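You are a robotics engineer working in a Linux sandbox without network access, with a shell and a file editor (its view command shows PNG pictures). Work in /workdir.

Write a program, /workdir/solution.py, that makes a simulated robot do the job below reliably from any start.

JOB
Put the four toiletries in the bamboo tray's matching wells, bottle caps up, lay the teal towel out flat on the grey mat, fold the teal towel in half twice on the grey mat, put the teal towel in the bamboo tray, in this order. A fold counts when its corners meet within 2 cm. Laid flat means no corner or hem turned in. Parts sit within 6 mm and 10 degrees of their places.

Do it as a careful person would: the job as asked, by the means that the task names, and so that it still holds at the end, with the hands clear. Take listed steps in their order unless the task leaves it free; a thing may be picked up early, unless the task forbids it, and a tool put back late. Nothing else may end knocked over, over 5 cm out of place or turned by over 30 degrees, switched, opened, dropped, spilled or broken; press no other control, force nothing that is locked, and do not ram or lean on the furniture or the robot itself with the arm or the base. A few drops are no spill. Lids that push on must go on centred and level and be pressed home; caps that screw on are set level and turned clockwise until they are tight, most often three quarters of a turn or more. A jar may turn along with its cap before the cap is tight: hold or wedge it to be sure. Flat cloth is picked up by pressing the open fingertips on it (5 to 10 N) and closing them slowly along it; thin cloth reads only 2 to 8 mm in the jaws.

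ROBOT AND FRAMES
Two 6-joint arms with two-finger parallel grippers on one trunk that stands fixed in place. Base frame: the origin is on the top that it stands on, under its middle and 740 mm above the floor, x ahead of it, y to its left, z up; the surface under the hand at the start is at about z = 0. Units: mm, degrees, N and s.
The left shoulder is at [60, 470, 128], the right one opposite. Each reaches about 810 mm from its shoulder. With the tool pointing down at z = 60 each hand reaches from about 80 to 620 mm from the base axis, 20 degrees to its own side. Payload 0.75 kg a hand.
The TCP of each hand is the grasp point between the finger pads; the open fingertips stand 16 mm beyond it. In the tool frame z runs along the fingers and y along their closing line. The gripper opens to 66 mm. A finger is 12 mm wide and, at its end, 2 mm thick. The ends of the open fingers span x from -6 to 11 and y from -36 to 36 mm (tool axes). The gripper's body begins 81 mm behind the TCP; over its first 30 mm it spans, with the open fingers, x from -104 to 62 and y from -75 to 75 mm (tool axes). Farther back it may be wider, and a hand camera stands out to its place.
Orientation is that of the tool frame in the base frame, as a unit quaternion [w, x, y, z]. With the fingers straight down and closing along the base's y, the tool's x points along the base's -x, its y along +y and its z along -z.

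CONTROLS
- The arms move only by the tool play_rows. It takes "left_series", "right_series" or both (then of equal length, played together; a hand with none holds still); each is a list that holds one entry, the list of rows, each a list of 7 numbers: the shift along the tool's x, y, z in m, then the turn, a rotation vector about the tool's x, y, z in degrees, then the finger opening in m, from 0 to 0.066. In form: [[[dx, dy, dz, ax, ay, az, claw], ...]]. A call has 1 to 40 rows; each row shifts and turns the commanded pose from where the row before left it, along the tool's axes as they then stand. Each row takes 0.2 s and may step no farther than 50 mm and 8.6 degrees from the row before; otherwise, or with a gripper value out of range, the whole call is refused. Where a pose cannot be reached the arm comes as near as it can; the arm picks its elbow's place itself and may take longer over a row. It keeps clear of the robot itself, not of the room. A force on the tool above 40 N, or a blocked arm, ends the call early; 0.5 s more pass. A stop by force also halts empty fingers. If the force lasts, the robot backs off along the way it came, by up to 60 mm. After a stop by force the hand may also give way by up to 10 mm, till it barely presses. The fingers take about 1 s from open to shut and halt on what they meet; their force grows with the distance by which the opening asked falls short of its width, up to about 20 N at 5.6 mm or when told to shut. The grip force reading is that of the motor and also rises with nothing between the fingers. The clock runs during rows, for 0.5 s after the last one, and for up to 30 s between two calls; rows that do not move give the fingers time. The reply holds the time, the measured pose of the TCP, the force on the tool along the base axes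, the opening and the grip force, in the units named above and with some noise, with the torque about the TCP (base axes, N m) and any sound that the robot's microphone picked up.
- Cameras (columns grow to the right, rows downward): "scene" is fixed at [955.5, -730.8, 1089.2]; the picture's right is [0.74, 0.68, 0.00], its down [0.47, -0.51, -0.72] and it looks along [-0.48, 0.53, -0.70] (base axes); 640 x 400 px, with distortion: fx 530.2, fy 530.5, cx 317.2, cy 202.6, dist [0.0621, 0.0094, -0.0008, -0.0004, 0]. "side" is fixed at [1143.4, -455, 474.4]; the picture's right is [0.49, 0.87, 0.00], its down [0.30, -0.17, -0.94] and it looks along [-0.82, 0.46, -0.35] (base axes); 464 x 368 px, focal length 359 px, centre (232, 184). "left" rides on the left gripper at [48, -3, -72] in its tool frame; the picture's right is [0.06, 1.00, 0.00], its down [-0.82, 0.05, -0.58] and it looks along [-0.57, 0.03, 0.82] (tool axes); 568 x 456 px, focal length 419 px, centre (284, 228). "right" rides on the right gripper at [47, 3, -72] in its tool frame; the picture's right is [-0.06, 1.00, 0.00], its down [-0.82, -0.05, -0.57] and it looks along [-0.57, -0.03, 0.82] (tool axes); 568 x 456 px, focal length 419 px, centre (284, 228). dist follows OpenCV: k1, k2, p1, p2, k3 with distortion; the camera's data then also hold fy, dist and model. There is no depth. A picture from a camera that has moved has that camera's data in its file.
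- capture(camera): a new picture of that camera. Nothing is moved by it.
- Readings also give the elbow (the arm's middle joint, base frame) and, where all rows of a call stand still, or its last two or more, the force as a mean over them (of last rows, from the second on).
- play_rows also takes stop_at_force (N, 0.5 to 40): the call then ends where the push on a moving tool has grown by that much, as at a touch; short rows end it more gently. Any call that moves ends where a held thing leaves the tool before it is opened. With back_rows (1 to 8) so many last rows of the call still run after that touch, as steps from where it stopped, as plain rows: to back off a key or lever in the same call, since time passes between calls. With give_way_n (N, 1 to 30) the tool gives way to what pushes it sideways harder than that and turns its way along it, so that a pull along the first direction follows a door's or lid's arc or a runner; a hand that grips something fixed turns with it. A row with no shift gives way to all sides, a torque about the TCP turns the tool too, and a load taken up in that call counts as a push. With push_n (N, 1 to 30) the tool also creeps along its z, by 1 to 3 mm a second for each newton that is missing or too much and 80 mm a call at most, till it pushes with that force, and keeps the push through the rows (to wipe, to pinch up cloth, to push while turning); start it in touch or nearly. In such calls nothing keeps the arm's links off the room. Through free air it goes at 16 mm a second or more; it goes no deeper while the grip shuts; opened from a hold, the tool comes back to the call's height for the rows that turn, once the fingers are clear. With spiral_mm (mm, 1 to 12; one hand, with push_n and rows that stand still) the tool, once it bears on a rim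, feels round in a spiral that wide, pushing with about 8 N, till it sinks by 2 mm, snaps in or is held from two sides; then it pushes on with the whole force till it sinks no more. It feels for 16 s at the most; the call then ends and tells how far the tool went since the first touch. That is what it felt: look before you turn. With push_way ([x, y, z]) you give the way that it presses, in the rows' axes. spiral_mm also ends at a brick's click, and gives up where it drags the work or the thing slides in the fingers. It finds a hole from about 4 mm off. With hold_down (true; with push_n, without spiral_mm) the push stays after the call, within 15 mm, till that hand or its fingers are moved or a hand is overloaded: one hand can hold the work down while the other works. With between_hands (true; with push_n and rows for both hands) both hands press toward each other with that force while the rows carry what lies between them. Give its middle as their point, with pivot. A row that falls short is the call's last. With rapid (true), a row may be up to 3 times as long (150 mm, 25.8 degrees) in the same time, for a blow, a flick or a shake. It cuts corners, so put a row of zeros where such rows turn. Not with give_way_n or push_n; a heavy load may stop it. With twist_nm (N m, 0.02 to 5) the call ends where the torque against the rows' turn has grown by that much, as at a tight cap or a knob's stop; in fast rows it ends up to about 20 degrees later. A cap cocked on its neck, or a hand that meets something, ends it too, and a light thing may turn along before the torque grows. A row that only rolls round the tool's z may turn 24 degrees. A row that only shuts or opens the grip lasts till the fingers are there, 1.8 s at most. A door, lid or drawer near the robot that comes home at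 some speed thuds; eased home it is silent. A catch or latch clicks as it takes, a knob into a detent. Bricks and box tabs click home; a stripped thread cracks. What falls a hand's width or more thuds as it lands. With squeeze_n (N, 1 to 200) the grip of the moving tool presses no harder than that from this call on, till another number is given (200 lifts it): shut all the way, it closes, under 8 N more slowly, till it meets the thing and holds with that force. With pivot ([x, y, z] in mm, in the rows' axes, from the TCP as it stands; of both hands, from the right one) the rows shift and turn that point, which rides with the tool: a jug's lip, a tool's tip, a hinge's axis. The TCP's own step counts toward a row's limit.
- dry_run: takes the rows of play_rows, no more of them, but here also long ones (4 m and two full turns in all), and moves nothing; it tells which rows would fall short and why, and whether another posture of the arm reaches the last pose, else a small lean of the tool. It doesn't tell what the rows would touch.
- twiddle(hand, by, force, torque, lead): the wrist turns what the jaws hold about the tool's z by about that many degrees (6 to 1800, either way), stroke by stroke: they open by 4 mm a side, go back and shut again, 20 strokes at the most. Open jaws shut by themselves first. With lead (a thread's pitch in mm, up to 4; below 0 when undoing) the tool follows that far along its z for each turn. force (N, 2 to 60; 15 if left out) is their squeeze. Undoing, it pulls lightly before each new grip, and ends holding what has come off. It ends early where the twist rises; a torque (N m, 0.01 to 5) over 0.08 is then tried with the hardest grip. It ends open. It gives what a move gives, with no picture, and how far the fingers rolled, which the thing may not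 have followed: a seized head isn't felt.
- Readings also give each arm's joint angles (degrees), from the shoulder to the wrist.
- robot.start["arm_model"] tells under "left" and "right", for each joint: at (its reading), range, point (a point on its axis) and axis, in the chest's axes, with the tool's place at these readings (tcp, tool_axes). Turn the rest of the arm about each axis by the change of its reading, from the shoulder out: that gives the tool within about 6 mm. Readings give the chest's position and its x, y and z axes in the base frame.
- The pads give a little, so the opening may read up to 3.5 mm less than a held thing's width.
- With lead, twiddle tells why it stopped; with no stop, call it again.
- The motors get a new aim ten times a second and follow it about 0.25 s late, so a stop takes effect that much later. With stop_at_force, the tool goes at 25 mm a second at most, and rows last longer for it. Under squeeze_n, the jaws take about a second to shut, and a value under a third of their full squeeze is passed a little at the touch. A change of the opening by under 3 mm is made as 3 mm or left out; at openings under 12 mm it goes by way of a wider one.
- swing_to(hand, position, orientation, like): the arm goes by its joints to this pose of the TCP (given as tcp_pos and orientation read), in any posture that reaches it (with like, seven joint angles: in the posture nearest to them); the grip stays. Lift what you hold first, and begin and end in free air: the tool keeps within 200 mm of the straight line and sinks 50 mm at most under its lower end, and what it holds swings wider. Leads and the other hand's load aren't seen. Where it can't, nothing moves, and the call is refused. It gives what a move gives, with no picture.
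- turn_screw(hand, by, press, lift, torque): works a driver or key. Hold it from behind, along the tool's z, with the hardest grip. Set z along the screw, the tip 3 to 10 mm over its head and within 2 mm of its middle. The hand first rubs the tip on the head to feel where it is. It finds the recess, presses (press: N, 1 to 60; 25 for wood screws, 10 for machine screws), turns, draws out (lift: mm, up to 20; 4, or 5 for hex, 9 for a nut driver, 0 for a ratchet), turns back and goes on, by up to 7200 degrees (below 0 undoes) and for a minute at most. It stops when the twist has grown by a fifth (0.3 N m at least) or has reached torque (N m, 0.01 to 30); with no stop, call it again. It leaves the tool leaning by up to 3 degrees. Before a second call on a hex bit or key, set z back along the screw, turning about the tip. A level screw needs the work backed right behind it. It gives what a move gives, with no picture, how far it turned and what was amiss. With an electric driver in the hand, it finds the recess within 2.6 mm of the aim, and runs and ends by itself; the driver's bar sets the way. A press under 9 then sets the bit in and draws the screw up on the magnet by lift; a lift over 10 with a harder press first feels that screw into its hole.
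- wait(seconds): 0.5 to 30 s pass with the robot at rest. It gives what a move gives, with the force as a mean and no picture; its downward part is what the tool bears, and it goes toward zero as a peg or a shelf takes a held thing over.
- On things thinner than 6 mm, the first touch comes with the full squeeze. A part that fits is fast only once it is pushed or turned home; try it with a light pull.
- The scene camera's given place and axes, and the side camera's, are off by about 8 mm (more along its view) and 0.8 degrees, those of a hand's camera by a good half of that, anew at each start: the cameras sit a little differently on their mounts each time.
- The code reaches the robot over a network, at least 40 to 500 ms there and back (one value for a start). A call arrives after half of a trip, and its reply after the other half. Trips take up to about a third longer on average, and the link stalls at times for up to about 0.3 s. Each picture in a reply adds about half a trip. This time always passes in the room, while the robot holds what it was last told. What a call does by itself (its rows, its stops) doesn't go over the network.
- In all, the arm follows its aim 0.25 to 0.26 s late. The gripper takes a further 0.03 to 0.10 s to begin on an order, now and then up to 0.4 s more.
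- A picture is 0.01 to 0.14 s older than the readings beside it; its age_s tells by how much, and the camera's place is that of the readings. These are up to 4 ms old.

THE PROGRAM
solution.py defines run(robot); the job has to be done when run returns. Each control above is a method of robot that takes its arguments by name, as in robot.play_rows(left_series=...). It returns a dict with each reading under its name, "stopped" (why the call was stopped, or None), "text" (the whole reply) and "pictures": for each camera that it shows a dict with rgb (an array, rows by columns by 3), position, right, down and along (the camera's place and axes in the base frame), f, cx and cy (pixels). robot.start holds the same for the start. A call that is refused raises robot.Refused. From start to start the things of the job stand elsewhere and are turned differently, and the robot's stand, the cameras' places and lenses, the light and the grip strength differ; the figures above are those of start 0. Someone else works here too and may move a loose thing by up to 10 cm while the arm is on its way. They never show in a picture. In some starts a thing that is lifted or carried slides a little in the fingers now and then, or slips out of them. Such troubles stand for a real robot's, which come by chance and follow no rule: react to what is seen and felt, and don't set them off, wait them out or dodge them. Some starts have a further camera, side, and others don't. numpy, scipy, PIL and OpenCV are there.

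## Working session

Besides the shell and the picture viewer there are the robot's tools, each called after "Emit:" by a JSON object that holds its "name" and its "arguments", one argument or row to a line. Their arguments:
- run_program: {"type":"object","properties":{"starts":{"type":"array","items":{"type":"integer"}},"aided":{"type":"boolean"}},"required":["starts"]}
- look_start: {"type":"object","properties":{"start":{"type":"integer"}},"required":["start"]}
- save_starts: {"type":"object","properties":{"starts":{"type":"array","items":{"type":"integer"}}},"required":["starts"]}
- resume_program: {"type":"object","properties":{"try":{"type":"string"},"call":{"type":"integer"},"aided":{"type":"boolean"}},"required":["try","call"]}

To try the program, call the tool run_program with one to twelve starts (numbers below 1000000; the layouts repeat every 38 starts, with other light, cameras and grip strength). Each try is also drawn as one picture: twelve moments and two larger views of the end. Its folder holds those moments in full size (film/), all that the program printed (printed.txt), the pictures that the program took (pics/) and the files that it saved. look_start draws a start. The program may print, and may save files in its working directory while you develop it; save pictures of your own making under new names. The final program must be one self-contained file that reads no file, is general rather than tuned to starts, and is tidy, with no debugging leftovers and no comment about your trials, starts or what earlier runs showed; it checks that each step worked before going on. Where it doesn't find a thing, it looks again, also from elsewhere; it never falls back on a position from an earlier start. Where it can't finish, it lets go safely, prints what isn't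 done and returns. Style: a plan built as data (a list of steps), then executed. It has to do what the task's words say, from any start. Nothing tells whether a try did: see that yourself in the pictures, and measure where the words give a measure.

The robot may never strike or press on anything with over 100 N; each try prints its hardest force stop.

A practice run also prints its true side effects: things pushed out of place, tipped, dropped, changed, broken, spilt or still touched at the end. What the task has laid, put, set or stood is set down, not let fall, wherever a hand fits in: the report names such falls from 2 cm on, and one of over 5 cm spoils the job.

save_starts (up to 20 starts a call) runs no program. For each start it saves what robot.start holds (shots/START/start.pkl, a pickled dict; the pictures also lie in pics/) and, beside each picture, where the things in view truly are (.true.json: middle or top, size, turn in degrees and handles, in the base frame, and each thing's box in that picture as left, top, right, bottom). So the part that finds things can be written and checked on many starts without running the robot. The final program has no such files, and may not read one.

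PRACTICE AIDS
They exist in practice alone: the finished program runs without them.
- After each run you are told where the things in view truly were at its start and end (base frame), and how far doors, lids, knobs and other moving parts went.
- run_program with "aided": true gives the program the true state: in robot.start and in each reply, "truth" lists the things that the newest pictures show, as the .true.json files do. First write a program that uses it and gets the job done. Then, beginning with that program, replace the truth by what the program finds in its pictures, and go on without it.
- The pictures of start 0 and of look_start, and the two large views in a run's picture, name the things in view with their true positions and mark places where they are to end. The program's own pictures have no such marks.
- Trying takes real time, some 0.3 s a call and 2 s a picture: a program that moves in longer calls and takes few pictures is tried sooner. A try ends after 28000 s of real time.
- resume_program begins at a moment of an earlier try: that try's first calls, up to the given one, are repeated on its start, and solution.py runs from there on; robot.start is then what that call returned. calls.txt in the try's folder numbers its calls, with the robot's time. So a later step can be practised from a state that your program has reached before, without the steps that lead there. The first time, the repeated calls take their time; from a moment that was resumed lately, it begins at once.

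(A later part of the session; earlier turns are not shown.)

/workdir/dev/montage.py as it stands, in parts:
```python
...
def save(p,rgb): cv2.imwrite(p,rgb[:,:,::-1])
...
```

```bash
cd /workdir && cat src/60_toiletries.py
```

```text
# ---------------------------------------------------------------- putting the toiletries in

# Where the left hand looks for toiletries from: x and y from the tray's middle, height of the fingertips, yaw and lean.
WELLS_VIEW = (-100, -100, 200, 0, -10)
SEARCH_VIEWS = [[WELLS_VIEW, (70, -130, 220, 0, 10), (70, -10, 220, 0, 10), (70, 70, 220, 35, 8), (20, 100, 220, 85, 5)],
                [(-60, 100, 220, 100, 0), (120, 130, 200, 140, -10), (0, 120, 230, -90, -10), (130, -40, 200, -80, -5),
                 (0, -120, 230, -90, 0), (-60, -230, 220, 0, -5)]]
SPARE_SPOTS = [(0, 140), (0, 60), (-70, 140), (70, 170)]  # from the mat's middle
OVER_THINGS = 108.0
GOOD_MATCH, SURE_MATCH = 0.55, 0.77
LEAST_HOLD = 13.0
# Manners of grasping: whether by a thing's second handles, the tilt of the closing line, and the room that each finger is given.
PLAIN = [(False, 0, FINGER_ROOM)]
AWKWARD = list(itertools.product((False, True), (0, -12, 12, -21, 21, -29, 29, -38, 38), (7.0, 4.0)))


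@dataclass(eq=False)
class Transfer:
    """A way to move a thing: the tool's pose in the thing's frame as it closes and as it holds, and the thing's goal in the tray's frame."""
    thing: Thing
    approach: np.ndarray
    grasp: np.ndarray
    width: float
    opening: float
    cost: float
    goal: np.ndarray = None
    well: np.ndarray = None


class Toiletries:
    """Finds the toiletries and moves them into their wells with the left hand."""

    def __init__(self, rig, survey):
        self.rig, self.survey, self.arm = rig, survey, rig.arms["left"]
        self.things, self.stale = [], True

    def well_of(self, thing):
        local = inverse(self.survey.tray) @ thing.pose
        turned = 0 if thing.kind.round else abs(wrapped(heading(local[:, 0]), 180))
        if thing.upright and turned < 8 and abs(local[2, 3] - thing.kind.floor) < 4:
            return next((well for well in thing.kind.wells if length(local[:2, 3] - well[:2]) < 5), None)
        return None

    def loose(self):
        return [thing for thing in self.things if self.well_of(thing) is None]

    def others(self, thing):
        return [other for other in self.things if other is not thing]

    def missing(self, kind):
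        return len(kind.wells) - sum(thing.kind is kind for thing in self.things)

    # ------------------------------------------------------------ moving among them

    def travel(self, goal, heights=(OVER_THINGS,), load=None, opening=None, speed=200.0):
        """Takes the hand to a pose by the first way that is clear: straight or round by the towel's bay, low or high."""
        arm, tray = self.arm, self.survey.tray
        points = hand_points(max(arm.opening, opening or 0, arm.gap))
        if load:
            points = np.r_[points, carry(inverse(arm.pose) @ load.pose, load.outline())]
        ways = []
        for height, route in itertools.product(heights, ([], [0], [1], [0, 1])):
            try:
                ends = [arm.raised(tool, max(height, (tool @ TIP)[2, 3])) for tool in (arm.pose, goal)]
                bay = at_height(carry(tray, [30, 25, 0]), min((tool @ TIP)[2, 3] for tool in ends))
                way = ends[:1] + [arm.leant(bay, ends[k][:3, :3]) for k in route] + ends[1:]
                room = min(clearance(carry(arm.true_pose(joints), points), self.others(load), tray) for joints in arm.track(way)[12:])
            except Failed:
                continue
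            ways.append((room, way))
            if room >= 8:
                break
        if not ways:
            raise Failed("there is no way for the left hand")
        self.move(max(ways, key=lambda pair: pair[0])[1] + [goal], speed=speed, openings=opening and {"left": opening})

    def move(self, way, **options):
        stopped = self.rig.move({"left": way}, rest=1, **options)
        if stopped:
            raise Failed(stopped)

    def look_from(self, x, y, z, yaw, lean):
        self.travel(self.arm.leant(self.survey.tray[:3, 3] + [x, y, z], pointing(yaw, lean)), opening=OPEN)
        return self.rig.look("left")

    # ------------------------------------------------------------ finding them

    def look_round(self, places, views=()):
        """Adds the views from some places to others, and measures the tray anew."""
        views = [*views, *(self.look_from(*place) for place in places)]
        if not self.follow_tray(views, 20 * len(views)):
            self.survey.find_tray(self.rig.look("scene"))
            self.follow_tray(views, 0)
        return views

    def find(self):
        """Looks about until all four are found, in their wells or elsewhere."""
        views = []
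        for places in SEARCH_VIEWS:
            views = self.look_round(places, views)
            self.things = []
            for kind, well in ((kind, well) for kind in KINDS for well in kind.wells):
                thing, score = self.seated(kind, well, views)
                if score > GOOD_MATCH and self.well_of(thing) is well:
                    self.things.append(thing)
            for fallen, kind in itertools.product((False, True)[:1 + (len(views) > len(places))], KINDS):
                self.things += self.recognise(kind, views, fallen) if self.missing(kind) else []
            if not any(self.missing(kind) for kind in KINDS):
                self.stale = False
                return
        raise Failed("not found: " + ", ".join(kind.name for kind in KINDS if self.missing(kind)))

    def recognise(self, kind, views, fallen):
        """The things of a kind that are still missing, as far as the views show them."""
        sightings = [(place, view) for view in views for place in badges(kind, view, fallen, self.things)
                     if TABLE_AREA[0][0] < place[0] < TABLE_AREA[1][0] and abs(place[1]) < TABLE_AREA[1][1]]
        if kind is CARTON and not fallen:
            sightings += [(place, None) for place in white_posts(views, self.things)]
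        apart, found = 45 if fallen else 12, []
        while sightings:
            near = max(([pair for pair in sightings if length(pair[0] - place) < apart] for place, _ in sightings), key=len)
            sightings = [pair for pair in sightings if all(pair is not other for other in near)]
            place = np.mean([place for place, _ in near], axis=0)
            on_tray = np.abs(carry(inverse(self.survey.tray), place)[:2]).max() < TRAY_HALF
            shown = sorted({view for _, view in near}, key=lambda view: length(view.pose[:3, 3] - place))[:3] if fallen else views
            for level in (TRAY_FLOOR, TRAY_RIM) if on_tray else (0,):
                frames = resting_poses(kind, place + UP * level, fallen)
                found.append(locate(kind, frames, 34 if fallen else 16, shown, self.things, 5.0 if fallen else 3.0))
        result = []
        for thing, score in sorted(found, key=lambda pair: -pair[1]):
            note("  cand", kind.name, fallen, thing.middle, round(thing.pose[2, 2], 2), score)
            needed = SURE_MATCH if fallen or thing.pose[2, 3] > 3 else GOOD_MATCH + 0.1
            if score > needed and all(other.distance(thing.middle) > 5 for other in self.things + result):
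                result.append(thing)
        return result[:self.missing(kind)]

    def seated(self, kind, well, views):
        """The thing that stands in a well, and how well the views bear that out."""
        frame = shifted(self.survey.tray @ flat_pose(*well[:2], 0), UP * kind.floor)
        frame, score = refine(kind, frame, np.eye(3), [2, 2, 2, 2, 2, 0.01 if kind.round else 2], views, self.things)
        colour, height = kind.badge
        ring = carry(frame, rings((min(kind.size[:2]) / 2 - 1, height)))
        coloured = max(np.mean(view.at(view.paint[colour], view.project(ring)) & view.inside(view.project(ring))) for view in views)
        return Thing(kind, frame), score * (coloured > 0.15 or kind is CARTON)

    def follow_tray(self, views, enough):
        """Measures the tray anew, and with it what stands in it, if the views show enough of its edges."""
        tray, agreeing = sight_tray(self.survey.tray, views, self.things, [6, 6, 0.5, 1], [22, 14, 7, 3, 2])
        note("follow", tray[:2, 3] - self.survey.tray[:2, 3], agreeing)
        if agreeing >= enough:
            seated, before = [thing for thing in self.things if self.well_of(thing) is not None], self.survey.tray
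            self.survey.tray_place = np.r_[tray[:2, 3], heading(tray[:, 0])]
            for thing in seated:
                thing.pose = self.survey.tray @ inverse(before) @ thing.pose
        return agreeing >= enough

    # ------------------------------------------------------------ choosing what to do

    def grasps(self, thing, leans, manners=PLAIN):
        """The grasps that the hand can take on a thing without touching or enclosing anything else."""
        most_tilt = 0 if thing.middle[2] - thing.ground > 25 else 40 if thing.kind.round else 12
        for second, tilt, finger_room in manners:
            for (point, yaw, width), lean in itertools.product(thing.handles(second), leans):
                level = pose(pointing(yaw, lean), point + UP * abs(lean) / 12 * (not thing.upright)) @ inverse(TIP)
                opening = min(OPEN, width + 2 * finger_room)
                if abs(tilt) > most_tilt or opening < width + 3:
                    continue
                wanted = thing.tilted(level, tilt, opening) if tilt else level
                try:
                    tool = self.arm.leant((wanted @ TIP)[:3, 3], wanted[:3, :3], most=8)
                except Failed:
                    continue
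                between = TIP[:3, 3] + np.linspace([0, -opening / 2, 0], [0, opening / 2, 0], 20)
                room, inside = (clearance(carry(tool, points), self.others(thing), self.survey.tray) for points in (hand_points(opening), between))
                if room > 1 and inside > 0:
                    cost = (-3 * min(room, 18) + 0.5 * (abs(lean) + abs(tilt)) + 2 * length(turn_of(tool[:3, :3].T @ wanted[:3, :3]))
                            + 0.05 * abs(np.degrees(self.arm.solve(tool)[5] - self.arm.joints[5])) + 0.8 * abs(width - min(thing.kind.size[:2]))
                            + 2 * (width + 2 * FINGER_ROOM - opening))
                    yield Transfer(thing, inverse(thing.pose) @ wanted, inverse(thing.pose) @ level, width, opening, cost), room

    def with_goals(self, transfer, goals, well=None):
        """The transfer with each of these goals at which the hand can set the thing down."""
        arm, tray, thing = self.arm, self.survey.tray, transfer.thing
        roll = arm.solve(self.grasp_pose(transfer))[5]
        for goal in goals:
            tool = tray @ goal @ transfer.grasp
            joints = [arm.solve(shifted(tool, UP * z)) for z in (0, 35)]
            if all(values is not None for values in joints):
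                points = carry(tool, hand_points(transfer.opening))
                room = min([other.distance(points).min() for other in self.others(thing)] + [14])
                if well is None:
                    room = min(room, clearance(np.r_[points, carry(tray @ goal, thing.outline()) + UP * 5], self.others(thing), tray))
                cost = (-3 * room + 0.05 * abs(np.degrees(joints[0][5] - roll)) + 0.5 * max(0, np.degrees(max(abs(roll), abs(joints[0][5]))) - 150)
                        + 0.1 * length(thing.middle - carry(tray, goal[:3, 3])))
                if room > 3:
                    yield replace(transfer, cost=transfer.cost + cost, goal=goal, well=well)

    def spare_goals(self, thing, rotation):
        """Poses, in the tray's frame, in which a thing may rest on a spare spot of the mat, tipped as by this rotation."""
        tipped = Thing(thing.kind, pose(rotation, np.zeros(3))).resting()
        return [inverse(self.survey.tray) @ self.survey.mat @ flat_pose(x, y, yaw) @ shifted(tipped.pose, -at_height(tipped.middle, 0))
                for x, y in SPARE_SPOTS for yaw in range(0, 360, 30)]

    def into_well(self, thing):
        taken = [self.well_of(other) for other in self.things]
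        well = next(well for well in thing.kind.wells if all(well is not other for other in taken))
        for transfer, room in self.grasps(thing, (0, -8, 8, 16, 24)) if thing.upright else []:
            yaws = np.arange(0, 360, 90) - heading(-transfer.grasp[:, 0]) if thing.kind.round else (0, 180)
            if room > 3 or thing.kind is SOAP:
                yield from self.with_goals(transfer, [shifted(flat_pose(*well[:2], yaw), UP * thing.kind.floor) for yaw in yaws], well)

    def stood_up(self, thing):
        for transfer, _ in self.grasps(thing, (0, -12, 12, -24, 24, -34, 34, -42, 42, -50, 50)):
            if abs(transfer.grasp[2, 1]) < 0.2:
                yield from self.with_goals(transfer, self.spare_goals(thing, np.eye(3)))

    def moved_aside(self, thing, leans=(0, -12, 12, -24, 24), manners=PLAIN):
        transfers = sorted((transfer for transfer, _ in self.grasps(thing, leans, manners)), key=lambda transfer: transfer.cost)[:12]
        goals = [goal for goal in self.spare_goals(thing, thing.pose[:3, :3])
                 if transfers and (thing.upright or any(self.stood_up(Thing(thing.kind, self.survey.tray @ goal))))]
        for option in (option for transfer in transfers for option in self.with_goals(transfer, goals)):
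            placed = Thing(thing.kind, self.survey.tray @ option.goal)
            option.cost += 60 * abs(unit(at_height(placed.middle - self.arm.shoulder, 0)) @ placed.pose[:3, 2])
            yield option

    def worked_free(self, thing):
        """Transfers for a thing that lies close to the tray, to the wall or to the end of the arm's reach."""
        return self.moved_aside(thing, (0, -12, 12, -24, 24, -36, 36), AWKWARD)

    def choose(self):
        """The best next transfer: into a well, else upright onto the mat, else just to where there is room."""
        for ways in (self.into_well, self.stood_up, self.moved_aside, self.worked_free):
            best = min((transfer for thing in self.loose() for transfer in ways(thing)), key=lambda transfer: transfer.cost, default=None)
            if best:
                note("choose", ways.__name__, best.thing.kind.name, (self.grasp_pose(best) @ TIP)[:3, 3], self.grasp_pose(best)[:3, 2], round(best.cost))
                return best
        raise Failed("the hand finds no hold on the " + self.loose()[0].kind.name)

    # ------------------------------------------------------------ taking and setting down

    def grasp_pose(self, transfer):
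        wanted = transfer.thing.pose @ transfer.approach
        return self.arm.leant((wanted @ TIP)[:3, 3], wanted[:3, :3], most=12)

    def pick(self, transfer):
        """Looks at a thing from close by, takes it and checks the grip; gives its pose in the tool frame."""
        arm, thing = self.arm, transfer.thing
        above = arm.raised(self.grasp_pose(transfer), OVER_THINGS + max(0, thing.pose[2, 3] - 10))
        back = arm.raised(shifted(above, 25 * unit(at_height(above[:3, 0], 0))), (above @ TIP)[2, 3])
        self.travel(back if clearance(carry(back, hand_points(OPEN)), self.others(thing), self.survey.tray) > 12 else above, opening=OPEN)
        view = self.rig.look("left")
        if view.inside(view.project(thing.middle), 10):
            turns = range(-12, 13, 4) if thing.upright and not thing.kind.round else [0]
            seen, score = locate(thing.kind, [thing.pose @ flat_pose(0, 0, yaw) for yaw in turns], 9, [view], self.others(thing), width=4.0)
            note("close", thing.kind.name, seen.middle - thing.middle, score)
            if score < GOOD_MATCH:
                raise Failed(f"the {thing.kind.name} is no longer where it was seen")
            thing.pose = seen.pose if thing.upright else shifted(thing.pose, at_height(seen.middle - thing.middle, 0))
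        tool, top = self.grasp_pose(transfer), carry(thing.pose, thing.outline())[:, 2].max()
        tip, line = (tool @ TIP)[:3, 3], (thing.pose @ transfer.approach)[:3, 1]
        rise = (UP - line[2] * line) / (1 - line[2] ** 2)  # the fingers come down square to their closing line
        self.move([above, arm.leant(tip + (top + 18 - tip[2]) * rise, tool[:3, :3])], speed=120, openings={"left": transfer.opening})
        self.move(arm.leant(tip + 8 * rise, tool[:3, :3]), speed=55)
        self.move(tool, speed=30)
        note("at", arm.pose[:3, 3] - tool[:3, 3])
        self.rig.grip({"left": 0}, 0.6)
        note("grip", arm.gap, thing.width(tool))
        if not min(transfer.width, *thing.kind.size) - 4.5 < arm.gap < thing.width(thing.pose @ transfer.approach) + 1.5:
            raise Failed(f"the fingers did not close on the {thing.kind.name}")
        held = inverse(arm.pose) @ thing.pose
        held = pose(turn(np.degrees(np.cross(held[:3, :3] @ transfer.grasp[:3, 1], [0, 1, 0]))), np.zeros(3)) @ held
        held[1, 3] -= Thing(thing.kind, held).middle[1]
        thing.pose = arm.pose @ held
        return held

    def measure_hold(self, thing, held, view):
        """The thing's pose in the tool frame as the hand's camera shows it, even if it has slid or turned in the fingers."""
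        tool, kind = self.arm.pose, thing.kind
        if self.arm.gap < LEAST_HOLD:
            raise Failed(f"the {kind.name} has slipped out of the fingers")
        spread = [3, 1, 3, 0.7, 4, 0.7]
        frame, score = refine(kind, tool @ held, tool[:3, :3], spread, [view], reaches=(10, 5, 3, 2))
        for angles, enough, lead in (([0], 0.88, 0.03), (range(-36, 37, 4), 0.72, 0.15)):
            if score < enough:
                tipped = [tool @ nudge([0, 0, 0, 0, angle, 0]) @ held for angle in angles]
                guesses = search(kind, tipped, tool[:3, :3].T[[0, 2]], 22, [view], 6.0)[:3]
                other = max((refine(kind, guess, tool[:3, :3], spread, [view], reaches=(10, 5, 3, 2)) for guess in guesses), key=lambda pair: pair[1])
                frame, score = other if other[1] > score + lead else (frame, score)
        note("hold", (inverse(tool) @ frame)[:3, 3] - held[:3, 3], turn_of((inverse(tool) @ frame @ inverse(held))[:3, :3]), score)
        thing.pose = frame if score > 0.45 else tool @ held
        return inverse(tool) @ thing.pose

    def carry_to(self, transfer, held, height):
        """Carries the held thing, as low as the way allows, until it hangs over its goal with its lowest point at a height."""
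        thing = transfer.thing
        thing.pose = self.arm.pose @ held
        tool = Thing(thing.kind, self.survey.tray @ transfer.goal).resting(height).pose @ inverse(held)
        hanging = max(self.arm.tip[2, 3] - carry(thing.pose, thing.outline())[:, 2].min(), (tool @ TIP)[2, 3] - height)
        self.travel(tool, [hanging + TRAY_RIM + 14, hanging + OVER_THINGS - 10], load=thing, speed=130)

    def lower(self, thing, held):
        """Brings the held thing straight down as far as there is room."""
        tool = self.arm.pose
        points = carry(tool, np.r_[hand_points(self.arm.gap), carry(held, thing.outline())])
        drop = next(drop for drop in itertools.count(0, 2) if clearance(points - UP * drop, self.others(thing), self.survey.tray) < 6)
        if drop:
            self.move(self.arm.raised(tool, (tool @ TIP)[2, 3] - drop), speed=40)

    def let_go(self):
        self.rig.grip({"left": min(OPEN, self.arm.gap + 12)}, 0.6)
        tool = self.arm.pose
        self.move([self.arm.raised(tool, (tool @ TIP)[2, 3] + 25), self.arm.raised(tool, max(OVER_THINGS, (tool @ TIP)[2, 3] + 25))], speed=100)
        self.rig.grip({"left": OPEN})

    def set_aside(self, transfer, held):
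        """Sets the held thing down on the mat."""
        thing = transfer.thing
        self.carry_to(transfer, held, 20)
        held = self.measure_hold(thing, held, self.rig.look("left"))
        for height in (6, 0.5):
            self.move(Thing(thing.kind, self.survey.tray @ transfer.goal).resting(height).pose @ inverse(held), speed=30)
        thing.pose = self.survey.tray @ transfer.goal
        self.let_go()
        self.stale = not thing.upright

    def line_up(self, transfer, held, offset):
        """Comes down in steps to just over the well, by what the camera shows of the thing and the tray."""
        tray = self.survey.tray
        for height, look in ((12, True), (7, True), (4.5, False), (2.5, False)):
            if look:
                view = self.rig.look("left")
                held = self.measure_hold(transfer.thing, held, view)
                tray = sight_tray(tray, [view], self.things, [1.5, 1.5, 0.7, 0.4], [12, 6, 3, 2])[0]
                note("tray", carry(tray, transfer.well) - carry(self.survey.tray, transfer.well))
            seat = shifted(tray @ transfer.goal, [*offset, 0]) @ inverse(held)
            self.move(shifted(seat, UP * (TRAY_RIM + height - transfer.thing.kind.floor)), speed=25)
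        note("lined", (self.arm.pose @ held)[:3, 3] - (seat @ held)[:3, 3] - UP * (TRAY_RIM + height - transfer.thing.kind.floor))
        return held, seat

    def set_in(self, transfer, held):
        """Lowers the held thing into its well, feeling whether it enters, and checks that it stands there."""
        arm, thing, kind = self.arm, transfer.thing, transfer.thing.kind
        self.carry_to(transfer, held, TRAY_RIM + 20)
        for offset in [(0, 0), (0, 0), (1.5, 0.7), (-1.5, -0.7)]:
            held, seat = self.line_up(transfer, held, offset)
            lowest = max(0.5, TRAY_RIM + 1.5 - (seat @ TIP)[2, 3])
            entered = shifted(seat, UP * max(lowest, TRAY_RIM - 8 - kind.floor))
            self.rig.move({"left": entered}, speed=20, rest=1)
            foot = (entered @ held)[:3, 3]
            held = self.measure_hold(thing, held, self.rig.look("left"))
            short = (arm.pose @ held)[:3, 3] - foot
            note("entered", short)
            if short[2] < 3.5 and length(short[:2]) < 3.5:
                break
            self.move(shifted(seat, UP * (TRAY_RIM + 18 - kind.floor)), speed=40)
        else:
            spare = replace(transfer, approach=inverse(held), grasp=inverse(held))
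            thing.pose = arm.pose @ held
            for option in sorted(self.with_goals(spare, self.spare_goals(thing, np.eye(3))), key=lambda option: option.cost)[:1]:
                self.set_aside(option, held)
            raise Failed(f"the {kind.name} does not go into its well")
        self.rig.move({"left": shifted(seat, UP * lowest)}, speed=30, rest=1)
        thing.pose = self.survey.tray @ transfer.goal
        self.let_go()
        view = self.rig.look("left")
        self.follow_tray([view], 30)
        self.things.remove(thing)
        seen, score = self.seated(kind, transfer.well, [view])
        self.things.append(seen)
        note("seated", seen.pose[:3, 3] - thing.pose[:3, 3], turn_of(seen.pose[:3, :3]), score)
        if score < GOOD_MATCH or self.well_of(seen) is None:
            raise Failed(f"the {kind.name} is not seen in its well")

    # ------------------------------------------------------------ steps of the plan

    def move_one(self):
        """Puts a thing in its well, or else sets it down where it can be gripped better."""
        transfer = self.choose()
        held = self.pick(transfer)
        try:
            (self.set_aside if transfer.well is None else self.set_in)(transfer, held)
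        except Failed:
            if self.arm.opening == 0 and self.arm.gap > LEAST_HOLD:
                self.lower(transfer.thing, held)
            raise

    def are_in(self):
        if self.stale:
            self.find()
            note("found", *[f"{thing.kind.name} {thing.middle.round()} {thing.pose[2, 2]:.1f} {self.well_of(thing) is not None}" for thing in self.things])
        return not self.loose()

    def are_still_in(self):
        self.stale = True
        return self.are_in()

    def release(self):
        self.stale = True
        if self.arm.opening < OPEN:
            self.let_go()
```

```bash
cd /workdir && cat dev/montage.py | head -40; python3 - <<'E'
from PIL import Image, ImageDraw
import os
d='runs/047_start1063/pics/'
names=['101_left','103_left','109_left','114_left','117_left','124_left','126_left','136_left','138_left','140_left','142_left','145_left']
W,H=568,456
im=Image.new('RGB',(W*4,H*3))
for i,n in enumerate(names):
    p=Image.open(d+n+'.png').convert('RGB')
    ImageDraw.Draw(p).text((5,5),n,fill=(255,0,0))
    im.paste(p,((i%4)*W,(i//4)*H))
im=im.resize((int(W*4*0.85),int(H*3*0.85)))
im.save('view/a.png')
E
```

```text
import pickle,sys,cv2,numpy as np
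def mont(ims,cols,scale=1.0):
    ims=[cv2.resize(i,None,fx=scale,fy=scale,interpolation=cv2.INTER_AREA if scale<1 else cv2.INTER_CUBIC) for i in ims]
    h=max(i.shape[0] for i in ims);w=max(i.shape[1] for i in ims)
    rows=(len(ims)+cols-1)//cols
    out=np.zeros((rows*h,cols*w,3),np.uint8)
    for k,i in enumerate(ims):
        out[k//cols*h:k//cols*h+i.shape[0],k%cols*w:k%cols*w+i.shape[1]]=i
    return out
def save(p,rgb): cv2.imwrite(p,rgb[:,:,::-1])
def label(im,t):
    im=np.ascontiguousarray(im).copy();cv2.putText(im,str(t),(5,20),0,0.6,(255,255,0),2);return im
```

View /workdir/view/a.png

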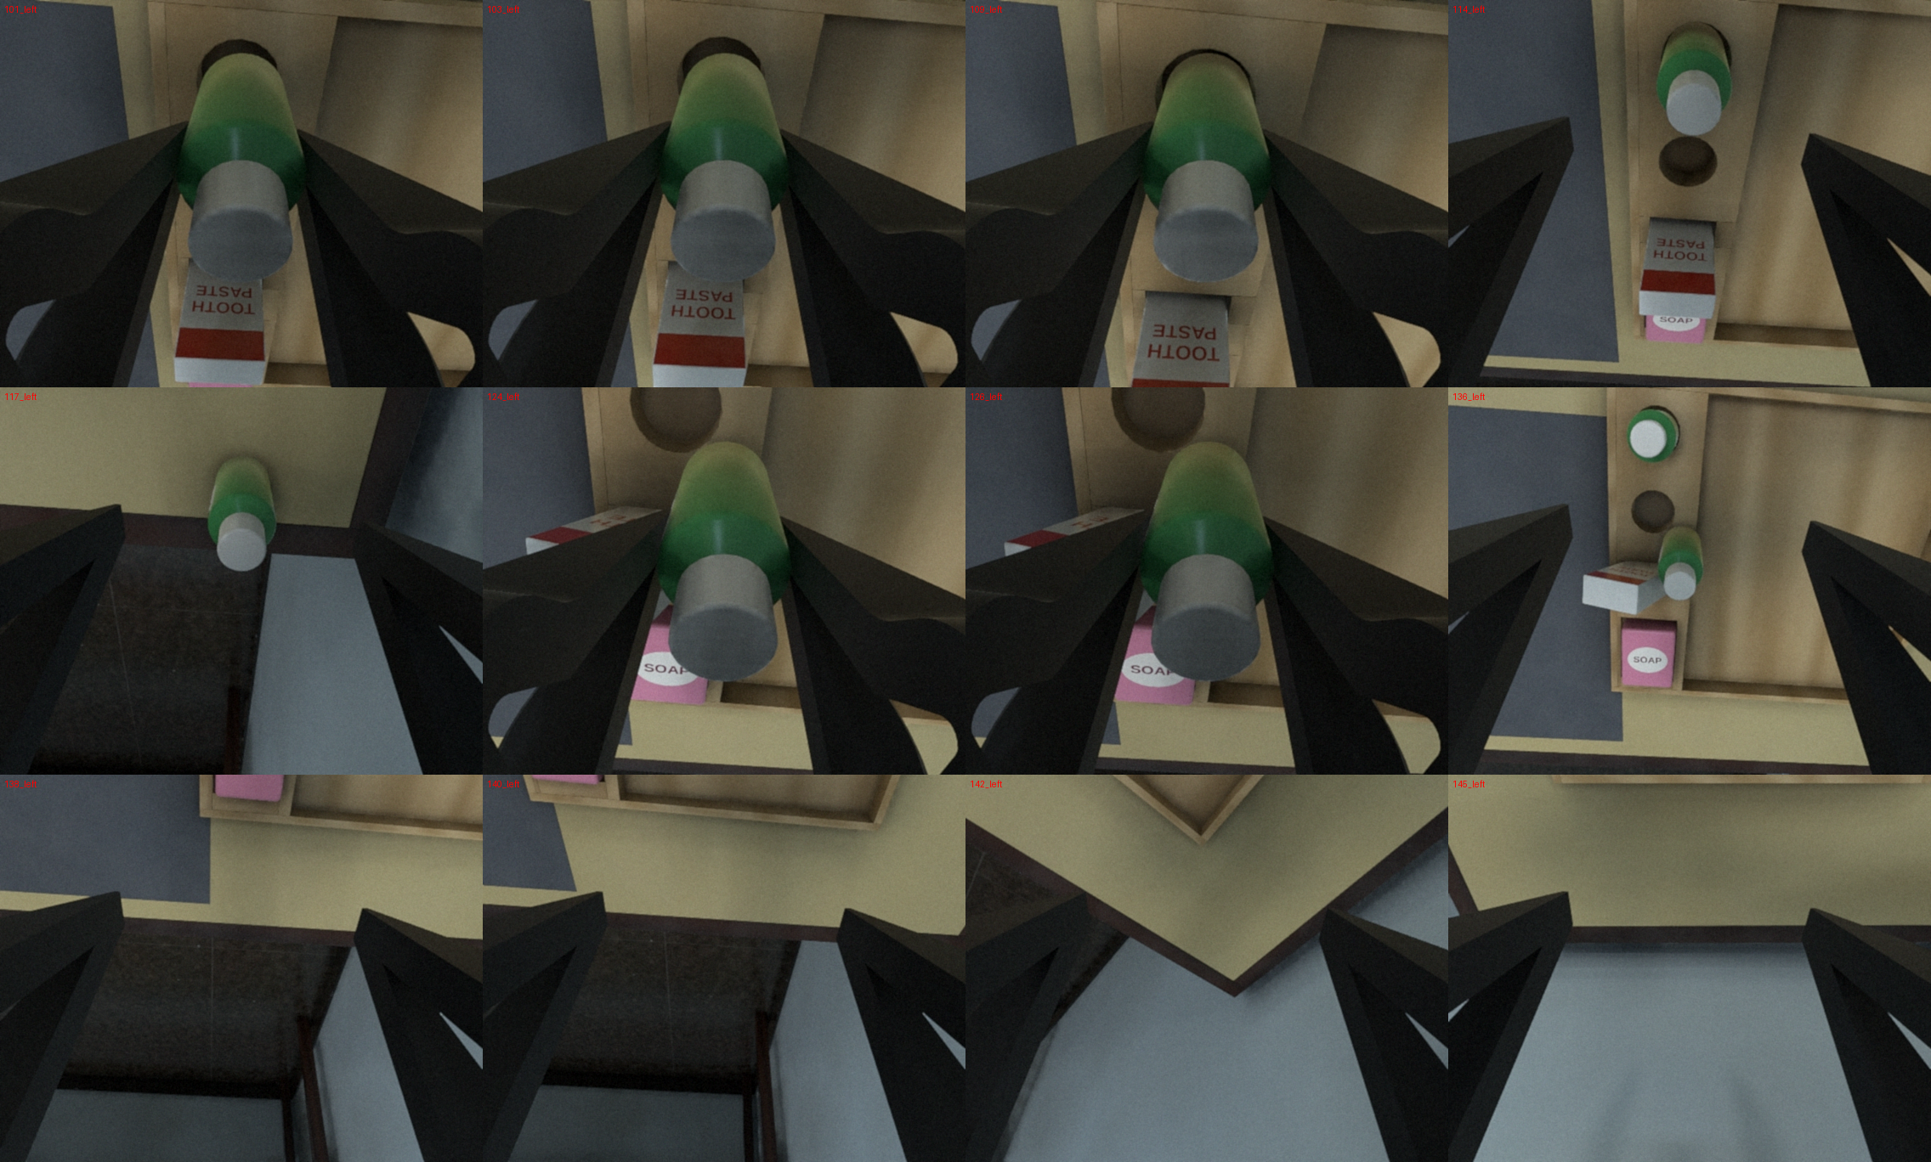

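```bash
cd /workdir && for n in 101 109 114 117 124 126 136; do python3 -c "
import json;d=json.load(open('runs/047_start1063/pics/${n}_left.json'));print($n,{k:(v if not isinstance(v,list) else [round(x,2) for x in v]) for k,v in d.items() if k in ('position','along','right','age_s','time_s')})"; done; ls runs/047_start1063/film; cat src/20_arm.py
```

```text
101 {'position': [241.6, 205.0, 163.1], 'right': [-0.11, 0.99, -0.01], 'along': [0.56, 0.06, -0.82], 'age_s': 0.053}
109 {'position': [244.1, 203.8, 137.6], 'right': [-0.13, 0.99, -0.01], 'along': [0.57, 0.07, -0.82], 'age_s': 0.029}
114 {'position': [240.2, 201.8, 197.7], 'right': [-0.12, 0.99, -0.02], 'along': [0.57, 0.05, -0.82], 'age_s': 0.042}
117 {'position': [537.5, 484.8, 195.1], 'right': [-0.11, 0.99, -0.02], 'along': [0.57, 0.04, -0.82], 'age_s': 0.035}
124 {'position': [304.8, 207.0, 165.2], 'right': [-0.14, 0.99, -0.02], 'along': [0.57, 0.06, -0.82], 'age_s': 0.049}
126 {'position': [304.5, 206.9, 161.6], 'right': [-0.12, 0.99, -0.02], 'along': [0.58, 0.05, -0.81], 'age_s': 0.042}
136 {'position': [260.6, 204.2, 290.6], 'right': [-0.1, 0.99, 0.0], 'along': [0.41, 0.04, -0.91], 'age_s': 0.03}
00_0s.png
01_45s.png
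02_81s.png
03_142s.png
04_252s.png
05_354s.png
06_490s.png
07_576s.png
08_623s.png
09_659s.png
10_670s.png
11_728s.png

# ---------------------------------------------------------------- arms

UPPER_ARM = np.array([59.55, 0.0, 300.0])
FOREARM = 300.0
WRIST_TO_TCP = 199.75
FINGER_TIP = 16.0
OPEN = 66.0
ELBOW_ROOM = 92.0
JOINT_RANGE = np.radians([[-120, 120], [-30, 68], [22, 160], [-120, 120], [8, 124], [-171, 171]])
ROW_TIME = 0.2
STIFFNESS = np.array([300.0, 300.0, 280.0, 70.0, 70.0, 70.0])  # N m per radian
PALM = [[x, y, -96] for x in (-86, -42, 0, 44) for y in (-57, -19, 19, 57)] + [[52, 0, -75]]
TIP = pose(np.eye(3), [4.0, 0.0, FINGER_TIP])  # the middle between the fingertips, in the tool frame


class Arm:
    """Kinematics of one arm, with the errors of its readings and the lag of its soft joints."""

    def __init__(self, hand, start):
        self.hand = hand
        self.sense = -1.0 if hand == "left" else 1.0
        self.shoulder = np.add(start["arm_model"][hand]["point"][1], start["chest position"]).round()
        self.errors = np.zeros(18)  # joint zeros, then shift and turn of the camera's mount and of the arm's foot
        self.wall = np.inf  # its y
        self.take(start)
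        self.command, self.push, self.led = self.joints.copy(), 0.0, np.zeros(6)
        self.opening = min(self.gap, OPEN)
        self.given_mount = inverse(self.read_pose) @ given_camera_pose(start["pictures"][hand])

    def take(self, reply):
        w, x, y, z = reply[self.hand + "_orientation"]
        self.read_pose = pose(Rotation.from_quat([x, y, z, w]).as_matrix(), reply[self.hand + "_tcp_pos"])
        self.gap, self.bearing = reply[self.hand + "_finger_gap"], reply[self.hand + "_wrist_force"][2]
        coarse = np.radians(np.delete(reply[self.hand + "_joint angles"], 2))
        slopes = np.column_stack([self.links(coarse + 1e-4 * axis)[2][:3, 3] - self.links(coarse)[2][:3, 3] for axis in np.eye(6)]) / 1e-4
        miss = self.read_pose[:3, 3] - self.links(coarse)[2][:3, 3]
        self.joints = coarse + slopes.T @ np.linalg.solve(slopes @ slopes.T + 200 ** 2 * np.eye(3), miss)  # the angles are read rounded

    def links(self, joints):
        """Elbow, wrist and tool pose as the motors would read them."""
        upper = spin(2, self.sense * joints[0]) @ spin(1, joints[1])
        fore = upper @ spin(1, joints[2])
        tool = fore @ spin(2, self.sense * joints[3]) @ spin(1, joints[4]) @ spin(2, self.sense * joints[5])
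        elbow = self.shoulder + upper @ UPPER_ARM
        wrist = elbow + fore[:, 2] * FOREARM
        return elbow, wrist, pose(tool, wrist + tool[:, 2] * WRIST_TO_TCP)

    def read_inverse(self, tool):
        """Joints, elbow up, at which the motors read this pose; None if it is too far."""
        wrist = tool[:3, 3] - tool[:3, 2] * WRIST_TO_TCP - self.shoulder
        upper, span = length(UPPER_ARM), length(wrist)
        cosine = (span ** 2 - upper ** 2 - FOREARM ** 2) / (2 * upper * FOREARM)
        if abs(cosine) > 1:
            return None
        bend, crank, swivel = np.arccos(cosine), np.arctan2(UPPER_ARM[0], UPPER_ARM[2]), np.arctan2(wrist[1], wrist[0])
        raised = np.arccos(wrist[2] / span) - np.arctan2(FOREARM * np.sin(bend), upper + FOREARM * cosine)
        rest = (spin(2, swivel) @ spin(1, raised + bend)).T @ tool[:3, :3]
        return np.array([self.sense * swivel, raised - crank, bend + crank, self.sense * np.arctan2(rest[1, 2], rest[0, 2]),
                         np.arccos(np.clip(rest[2, 2], -1, 1)), self.sense * np.arctan2(rest[2, 1], -rest[2, 0])])

    def foot(self, errors):
        pivot = pose(np.eye(3), at_height(self.shoulder, 0))
        return pivot @ nudge(errors[12:]) @ inverse(pivot)

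    def true_pose(self, joints, errors=None):
        errors = self.errors if errors is None else errors
        return self.foot(errors) @ self.links(joints + np.radians(errors[:6]))[2]

    def mount(self, errors=None):
        """The camera's pose in the tool frame."""
        return self.given_mount @ nudge((self.errors if errors is None else errors)[6:12])

    @property
    def pose(self):
        return self.true_pose(self.joints)

    @property
    def tip(self):
        return self.pose @ TIP

    def solve(self, tool):
        """Readings at which the tool truly has this pose; None if the arm cannot take it."""
        joints = self.read_inverse(inverse(self.foot(self.errors)) @ tool)
        if joints is None:
            return None
        joints = joints - np.radians(self.errors[:6])
        inside = np.all(joints > JOINT_RANGE[:, 0]) and np.all(joints < JOINT_RANGE[:, 1])
        return joints if inside and self.links(joints)[0][1] < self.wall - ELBOW_ROOM else None

    def leant(self, position, rotation, most=90, spare=2):
        """The tool pose with the fingertips at a position and this rotation, leant to or from the shoulder as little as the arm needs."""
        axis = along(heading(np.subtract(position, self.shoulder)) - 90.0)
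        for lean in sorted(range(-most, most + 1, 2), key=abs):
            tools = [pose(turn((lean + more) * axis) @ rotation, position) @ inverse(TIP) for more in (0, -spare, spare)]
            if all(joints is not None and abs(joints[3]) < np.radians(95) for joints in map(self.solve, tools)):
                return tools[0]
        raise Failed(f"the {self.hand} hand cannot reach {np.round(position)}")

    def raised(self, tool, height):
        """A tool pose with its fingertips brought to a height."""
        return self.leant(at_height((tool @ TIP)[:3, 3], height), tool[:3, :3])

    def track(self, poses):
        """Readings along a way through poses: the fingertips go straight where they can, the tool turns as the joints do."""
        track = [self.joints]
        for tool in poses:
            first, last = track[-1], self.solve(tool)
            if last is None:
                raise Failed(f"the {self.hand} hand cannot reach {tool[:3, 3].round()}")
            shares = np.linspace(0, 1, 13)[1:]
            curved = [first + share * (last - first) for share in shares]
            start, end = (self.true_pose(first) @ TIP)[:3, 3], (tool @ TIP)[:3, 3]
            straight = [self.solve(pose(self.true_pose(joints)[:3, :3], start + share * (end - start)) @ inverse(TIP))
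                        for share, joints in zip(shares, curved)]
            track += straight if all(joints is not None and np.abs(joints - other).max() < 0.6
                                     for joints, other in zip(straight, curved)) else curved
        return np.array(track)

    def balls(self, joints):
        """Middles and radii of balls that fill the forearm and the hand."""
        elbow, wrist, tool = self.links(joints)
        spine = np.r_[np.linspace(elbow, wrist, 8), carry(tool, [[0, 0, -155], [0, 0, -110], [0, 0, -45], [0, 0, -10]])]
        return np.r_[spine, carry(tool, PALM)], np.r_[np.full(len(spine), 48.0), np.full(len(PALM), 24.0)]

    def softness(self, joints):
        """How far weight pulls each joint from its command, and how far friction lets it lag."""
        out = length((self.links(joints)[1] - self.shoulder)[:2])
        return np.radians([[0, 0.00235 * out, 0.47, 0, 0, 0], [0.14, 0.2 + 0.0014 * out, 0.48, 0.15, 0.28, 0.17]])

    def flex(self, joints, push):
        """How far beyond its reading each joint has to be commanded for the fingertips to push down with a force."""
        def height(values):
            return carry(self.links(values)[2], TIP[:3, 3])[2]
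        return np.array([height(joints) - height(joints + 1e-4 * axis) for axis in np.eye(6)]) * 10 * push / STIFFNESS

    def commands(self, path, push=0.0):
        """Joint commands that lead the soft joints, against weight and friction, along a path of readings."""
        sag, friction = self.softness(self.joints)
        lead = self.command - self.joints + sag - self.flex(self.joints, self.push)
        extra = np.zeros(6)  # how much more than expected a joint lags in the way that it was last led
        if self.push:
            lead = np.clip(lead, -friction, friction)
        else:
            surplus = lead - np.where(self.led, self.led * friction, np.clip(lead, -friction, friction))
            extra = np.clip(surplus / 2, -0.004, 0.004) * np.abs(self.led)
            self.command, lead = self.command - surplus + extra, lead - surplus + extra
        last, result = self.joints, []
        for index, joints in enumerate(path):
            sag, friction = self.softness(joints)
            low, high = -friction + extra * (self.led < 0), friction + extra * (self.led > 0)
            lead = np.clip(lead + 12 * (joints - last), low, high)
            result.append(joints - sag + lead + (self.flex(joints, push) if push and (self.push or index >= len(path) - 2) else 0))
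            last = joints
        self.push, self.led = push, (1.0 * (lead > high - 1e-4) - (lead < low + 1e-4)) * (push == 0)
        return result

    def stopped(self):
        """After a stop, the command holds the arm where it is."""
        self.command, self.push, self.led = self.joints - self.softness(self.joints)[0], 0.0, np.zeros(6)

    def rows(self, commands, openings):
        poses = [self.links(joints)[2] for joints in [self.command] + commands]
        steps = [inverse(a) @ b for a, b in zip(poses, poses[1:])]
        return [[float(v) for v in (*step[:3, 3] / 1000, *turn_of(step[:3, :3]), opening / 1000)]
                for step, opening in zip(steps, openings)]


class Rig:
    """Moves the two arms in true coordinates and takes pictures."""

    def __init__(self, robot):
        self.robot = robot
        self.arms = {hand: Arm(hand, robot.start) for hand in HANDS}
        self.scene_error = np.zeros(6)
        self.colour_gains = {camera: np.ones(3, np.float32) for camera in ("scene", *HANDS)}

    def take(self, reply):
        for arm in self.arms.values():
            arm.take(reply)
        return reply

    def move(self, ways, speed=200.0, openings=None, rest=0, push=0.0, **options):
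        """Takes each hand through its poses (as many for each), in step; returns why it stopped, or None."""
        tracks = {hand: self.arms[hand].track(way if isinstance(way, list) else [way]) for hand, way in ways.items()}
        self.keep_apart(tracks)
        tools = [[self.arms[hand].links(joints)[2] for joints in track] for hand, track in tracks.items()]
        times = np.max([[max(length(b[:3, 3] - a[:3, 3]) / speed, length(turn_of(a[:3, :3].T @ b[:3, :3])) / 34, 1e-6)
                         for a, b in zip(series, series[1:])] for series in tools], axis=0)
        times = np.r_[0, np.cumsum(times)]
        count = int(np.ceil(times[-1] / ROW_TIME + 1.2))
        pace = np.minimum(1, np.minimum(np.arange(count) + 1.0, count - np.arange(count) - 0.4) / 2)
        marks = np.r_[np.cumsum(pace) / pace.sum(), np.ones(rest)] * times[-1]
        paths = {hand: np.column_stack([np.interp(marks, times, column) for column in track.T]) for hand, track in tracks.items()}
        return self.play({hand: self.arms[hand].commands(path, push) for hand, path in paths.items()}, openings, **options)

    def room_between(self, joints):
        """The least distance between the two arms at these readings; an arm without any stands where it is."""
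        (left, left_radii), (right, right_radii) = (arm.balls(joints.get(hand, arm.joints)) for hand, arm in self.arms.items())
        return (cdist(left, right) - left_radii[:, None] - right_radii).min()

    def keep_apart(self, tracks):
        rooms = [self.room_between(dict(zip(tracks, joints))) for joints in list(zip(*tracks.values()))[::3]]
        if min(rooms) < min(rooms[0] - 1, 5):
            raise Failed("the arms would meet")

    def press(self, hands, push):
        """Bears down with a force on what the fingertips touch."""
        self.play({hand: self.arms[hand].commands([self.arms[hand].joints] * 2, push) for hand in hands})

    def play(self, commands, openings=None, **options):
        while True:
            long = [index for hand, series in commands.items() for index, row in enumerate(self.arms[hand].rows(series, np.zeros(len(series))))
                    if length(row[:3]) > 0.049 or length(row[3:6]) > 8.4]
            if not long:
                break
            commands = {hand: series[:long[0]] + [(([self.arms[hand].command] + series)[long[0]] + series[long[0]]) / 2] + series[long[0]:]
                        for hand, series in commands.items()}
        rows = {}
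        for hand, series in commands.items():
            arm = self.arms[hand]
            final = (openings or {}).get(hand, arm.opening)
            rows[hand] = arm.rows(series, np.linspace(arm.opening, final, len(series) + 1)[1:])
            arm.opening = final
        count = len(next(iter(rows.values())))
        for part in np.array_split(np.arange(count), int(np.ceil(count / 40))):
            series = {hand + "_series": [[rows[hand][i] for i in part]] for hand in rows}
            try:
                reply = self.take(self.robot.play_rows(**series, **options))
            except self.robot.Refused as refusal:
                raise Failed(f"a move was refused: {refusal}") from refusal
            stopped = reply["stopped"] or next((f"{name}: {reply[name]}" for name in reply if "out of reach" in name), None)
            for hand in rows:
                self.arms[hand].command = commands[hand][part[-1]]
            if stopped:
                for arm in self.arms.values():
                    arm.stopped()
                return stopped
        return None

    def grip(self, openings, seconds=0.2, **options):
        """Works the fingers while the arms stand still."""
        count = max(1, round(seconds / ROW_TIME))
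        return self.play({hand: [self.arms[hand].command] * count for hand in openings}, openings, **options)

    def look(self, camera):
        return View(self, camera, self.robot.capture(camera=camera)["pictures"][camera])
```

```bash
cd /workdir && cat src/50_things.py; cat src/90_plan.py; cat dev/build.py; cat dev/exp_full.py
```

```text
# ---------------------------------------------------------------- toiletries: shapes and grasps

def rounded_box(size, radius):
    """Points on the corners of a box with rounded edges that stands on the origin."""
    ball = np.array([along(yaw) * np.cos(tilt) + UP * np.sin(tilt) for yaw in range(0, 360, 30) for tilt in np.radians(range(-90, 91, 30))])
    corners = np.array(list(itertools.product((-1, 1), repeat=3))) * (np.array(size) / 2 - radius) + UP * size[2] / 2
    return (corners[:, None] + radius * ball).reshape(-1, 3)


def rings(*profile):
    return np.array([radius * along(yaw) + UP * z for radius, z in profile for yaw in range(0, 360, 10)])


@dataclass(frozen=True, eq=False)
class Kind:
    """A toiletry. Its own frame lies in the middle of its foot and has the tray's axes when it stands in its well."""
    name: str
    size: tuple
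    parts: list  # convex parts, each in front of the next: (points, colours)
    badge: tuple  # the colour that gives it away, and how high that is
    wells: list
    floor: float
    grip_height: float
    grip_yaws: tuple
    round: bool = False


SOAP = Kind("soap", (62.0, 46.0, 22.0), [(rounded_box((62, 46, 22), 2.5), ["pink"])], ("pink", 18.0), [SOAP_WELL], 16.0, 11.0, (0, 180))
CARTON = Kind("toothpaste", (20.0, 40.0, 75.0), [(rounded_box((20, 40, 0.2), 0.1) + UP * 74.8, ["white"]),
                                                  (rounded_box((20, 40, 75), 0.8), ["white", "red"])], ("red", 68.0),
              [CARTON_WELL], TRAY_FLOOR, 38.0, (0, 90, 180, 270))
BOTTLE = Kind("shampoo", (30.0, 30.0, 78.0), [(rings((9.6, 62.5), (9.6, 77.2), (8.8, 78)), ["white"]),
                                               (rings((14.5, 0), (15, 0.5), (15, 54.8), (10, 62.5)), ["glossy"])], ("green", 38.0),
              BOTTLE_WELLS, TRAY_FLOOR, 32.0, tuple(range(0, 360, 15)), round=True)
KINDS = (BOTTLE, SOAP, CARTON)
CAP_HEIGHT, CAP_WIDTH = 71.0, 19.2
FINGER_ROOM = 9.0
FINGER_POINTS = np.array([piece[i] + share * (piece[j] - piece[i]) for piece in FINGER_PIECES for share in np.linspace(0, 1, 6)
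                          for i in range(len(piece) - 4) for j in range(i // 4 * 4 + 4, i // 4 * 4 + 8)])
BODY_POINTS = np.concatenate(BODY_PIECES)


def hand_points(opening):
    """Points on the outside of a hand, in its tool frame."""
    finger = FINGER_POINTS + [0, opening / 2, 0]
    return np.r_[finger, finger * [1, -1, 1], BODY_POINTS]


@dataclass(eq=False)
class Thing:
    kind: Kind
    pose: np.ndarray

    @property
    def middle(self):
        return carry(self.pose, [0, 0, self.kind.size[2] / 2])

    @property
    def upright(self):
        return self.pose[2, 2] > np.cos(np.radians(8))

    @property
    def ground(self):
        """The height of its lowest point."""
        return min(carry(self.pose, points)[:, 2].min() for points, _ in self.kind.parts)

    def resting(self, level=0.0):
        """The same thing, raised or lowered to touch a level."""
        return Thing(self.kind, shifted(self.pose, UP * (level - self.ground)))

    def outline(self):
        """Points on its outside, in its own frame."""
        x, y, z = self.kind.size
        points = box_points([-x / 2, -y / 2, 0], [x / 2, y / 2, z], 10)
        if self.kind.round:
            points[:, :2] *= np.minimum(1, x / 2 / np.maximum(length(points[:, :2]), 1))[:, None]
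        return points

    def distance(self, points):
        half = np.array(self.kind.size) / 2
        local = np.abs(carry(inverse(self.pose), points) - [0, 0, half[2]])
        if self.kind.round:
            local[..., 0], local[..., 1] = length(local[..., :2]), 0
        return length(np.maximum(local - half, 0)) + np.minimum((local - half).max(axis=-1), 0)

    def width(self, tool):
        """Its width along a tool's closing line."""
        line = np.abs(self.pose[:3, :3].T @ tool[:3, 1])
        return self.kind.size[0] + line[2] * self.kind.size[2] / 2 if self.kind.round else float(line @ self.kind.size)

    def handles(self, second):
        """Where to grip it: the fingertips' place, their yaw and its width there. The second handles are a box's other sides or a bottle's cap."""
        kind, axes = self.kind, self.pose[:3, :3]
        if self.upright:
            point, yaws = carry(self.pose, UP * kind.grip_height), heading(axes[:, 0]) + np.array(kind.grip_yaws)
        else:
            longest = axes[:, np.argmax(length(axes[:2].T) * kind.size)]
            point, yaws = self.middle + 8 * axes[:, 2] * (kind is not SOAP), heading(longest) + np.array([0, 180])
            point[2] = max(point[2] - 8, self.ground + 5)
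        if second and kind.round:
            return [(carry(self.pose, UP * CAP_HEIGHT) - 6 * UP, yaw, CAP_WIDTH) for yaw in yaws if not self.upright]
        return [(point, yaw, self.width(pointing(yaw))) for yaw in yaws + 90 * second]

    def tilted(self, tool, tilt, opening):
        """A tool's pose turned round the thing, so that one finger stands lower, and drawn back from the ground as far as the hold allows."""
        tip = (tool @ TIP)[:3, 3]
        rotation, pivot = turn(tilt * np.cross(tool[:3, 1], UP)), at_height(tip, self.middle[2])
        tool = pose(rotation, pivot - rotation @ pivot) @ tool
        needed = (self.ground + 1.5 - carry(tool, hand_points(opening))[:, 2].min()) / rotation[2, 2]
        return shifted(tool, rotation[:, 2] * max(0, min(needed, pivot[2] - tip[2] - 3.5)))


def clearance(points, things, tray):
    """The least distance of points from the things, the tray and the wall; negative under the table's top."""
    local = carry(inverse(tray), points)
    over_rim = np.maximum(local[:, 2] - TRAY_RIM, 0)
    outside = length(np.maximum(np.abs(local[:, :2]) - TRAY_HALF, 0))
    in_bay = np.maximum(np.min(np.array(TOWEL_BAY_SIZE) / 2 - np.abs(local[:, :2] - TOWEL_BAY[:2]), axis=1), 0)
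    over_floor = local[:, 2] - TRAY_FLOOR * (outside == 0)
    return min([np.hypot(outside + in_bay, over_rim).min(), 3 * over_floor.min(), tray[1, 3] + WALL_BEYOND_TRAY - points[:, 1].max()]
               + [thing.distance(points).min() for thing in things])


# ---------------------------------------------------------------- the plan

@dataclass
class Step:
    """An action that is tried until its check holds, and how to let go if it fails. One that follows starts from the result of the step before."""
    name: str
    act: Callable
    is_done: Callable
    let_go: Callable
    tries: int
    follows: bool = False


def make_plan(rig):
    survey = Survey(rig)
    toiletries = Toiletries(rig, survey)
    towel = Towel(rig, survey, toiletries)
    put_down = towel.hands.put_down
    return [Step("find the mat and the tray", survey.measure, survey.is_sound, put_down, 3),
            Step("put the toiletries in their wells", toiletries.move_one, toiletries.are_in, toiletries.release, 14),
            Step("lay the towel out flat on the mat", towel.open_up, towel.is_flat, put_down, 60),
            Step("fold the towel in half", towel.fold_along, towel.is_folded_once, put_down, 7, follows=True),
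            Step("fold the towel in half again", towel.fold_across, towel.is_folded_twice, put_down, 7, follows=True),
            Step("put the towel in the tray", towel.pack, towel.is_packed, put_down, 7, follows=True),
            Step("leave the toiletries in their wells", toiletries.move_one, toiletries.are_still_in, toiletries.release, 4)]


def execute(plan):
    """Works through the steps, going back where a result has come undone; gives the steps that are not done."""
    index = 0
    while index < len(plan):
        step = plan[index]
        try:
            if step.is_done():
                print("done:", step.name)
                note("DONE", step.name, step_note(plan))
                index += 1
                continue
            if step.follows and not plan[index - 1].is_done():
                print("to do again:", plan[index - 1].name)
                note("BACK", plan[index - 1].name)
                index -= 1
                continue
            if step.tries > 0:
                step.act()
        except (Failed, ValueError) as failure:
            print(f"{step.name}: {failure}")
            note("FAILED", failure)
            try:
                step.let_go()
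            except Failed as further:
                print(f"letting go: {further}")
                note("FAILED again", further)
        if step.tries == 0:
            break
        step.tries -= 1
    return plan[index:]


def run(robot):
    left = execute(make_plan(Rig(robot)))
    print("not done: " + "; ".join(step.name for step in left) if left else "the job is done")
import glob,re
def source(notes=True):
    s=''.join(open(f).read() for f in sorted(glob.glob('/workdir/src/*.py'))).rstrip('\n')+'\n'
    return s if notes else re.sub(r'(?m)^ *note\(.*\n','',s)
if __name__=='__main__':
    import sys
    s=source(False)
    if len(sys.argv)>1:
        s=source()+'\n\n'+open('/workdir/dev/harness.py').read()+'\n'+open(sys.argv[1]).read()
    open('/workdir/solution.py','w').write(s); open('/workdir/dev/sol.py','w').write(source()+'\n\ndef note(*a):\n    print(*a)\ndef truth_now(o):\n    return 0\ndef truth_note(o):\n    return 0\n')
    compile(s,'solution.py','exec')
CAP=850

def step_note(plan):
    T=plan[2].act.__self__; n=sum(1 for _ in open('dbg.txt') if 'DONE' in _)
    keep(T.rig,T.survey,'cal.pkl' if n==0 else f'step{n}.pkl',things=[(t.kind.name,t.pose) for t in T.toiletries.things])
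    C=twc() if SPY.truth else None
    if C is None: return ''
    d=np.linalg.norm(C[:,None,:2]-C[None,:,:2],axis=2)
    return f"pairs {d[np.triu_indices(4,1)].round().astype(int).tolist()}"
def run(robot):
    robot=Spy(robot); g=Rig(robot); robot.rig=g
    try:
        plan=make_plan(g)
        for s in plan:
            def act(f=s.act):
                if SPY.t>CAP: raise Over
                f()
            act.__self__=s.act.__self__; s.act=act
        left=execute(plan); dbg('LEFT',[s.name for s in left])
    except Over: dbg('OVER')
    except Exception: dbg(_tb.format_exc())
```

```bash
cd /workdir && cat > dev/probe.py <<'E'
def run(robot):
    reply = robot.capture(camera="scene")
    print(reply["time_s"], reply["left_tcp_pos"], reply["left_finger_gap"])
    for thing in reply["truth"]:
        print(str(thing)[:230])
E
cp dev/probe.py solution.py
```

```text
(no output)
```

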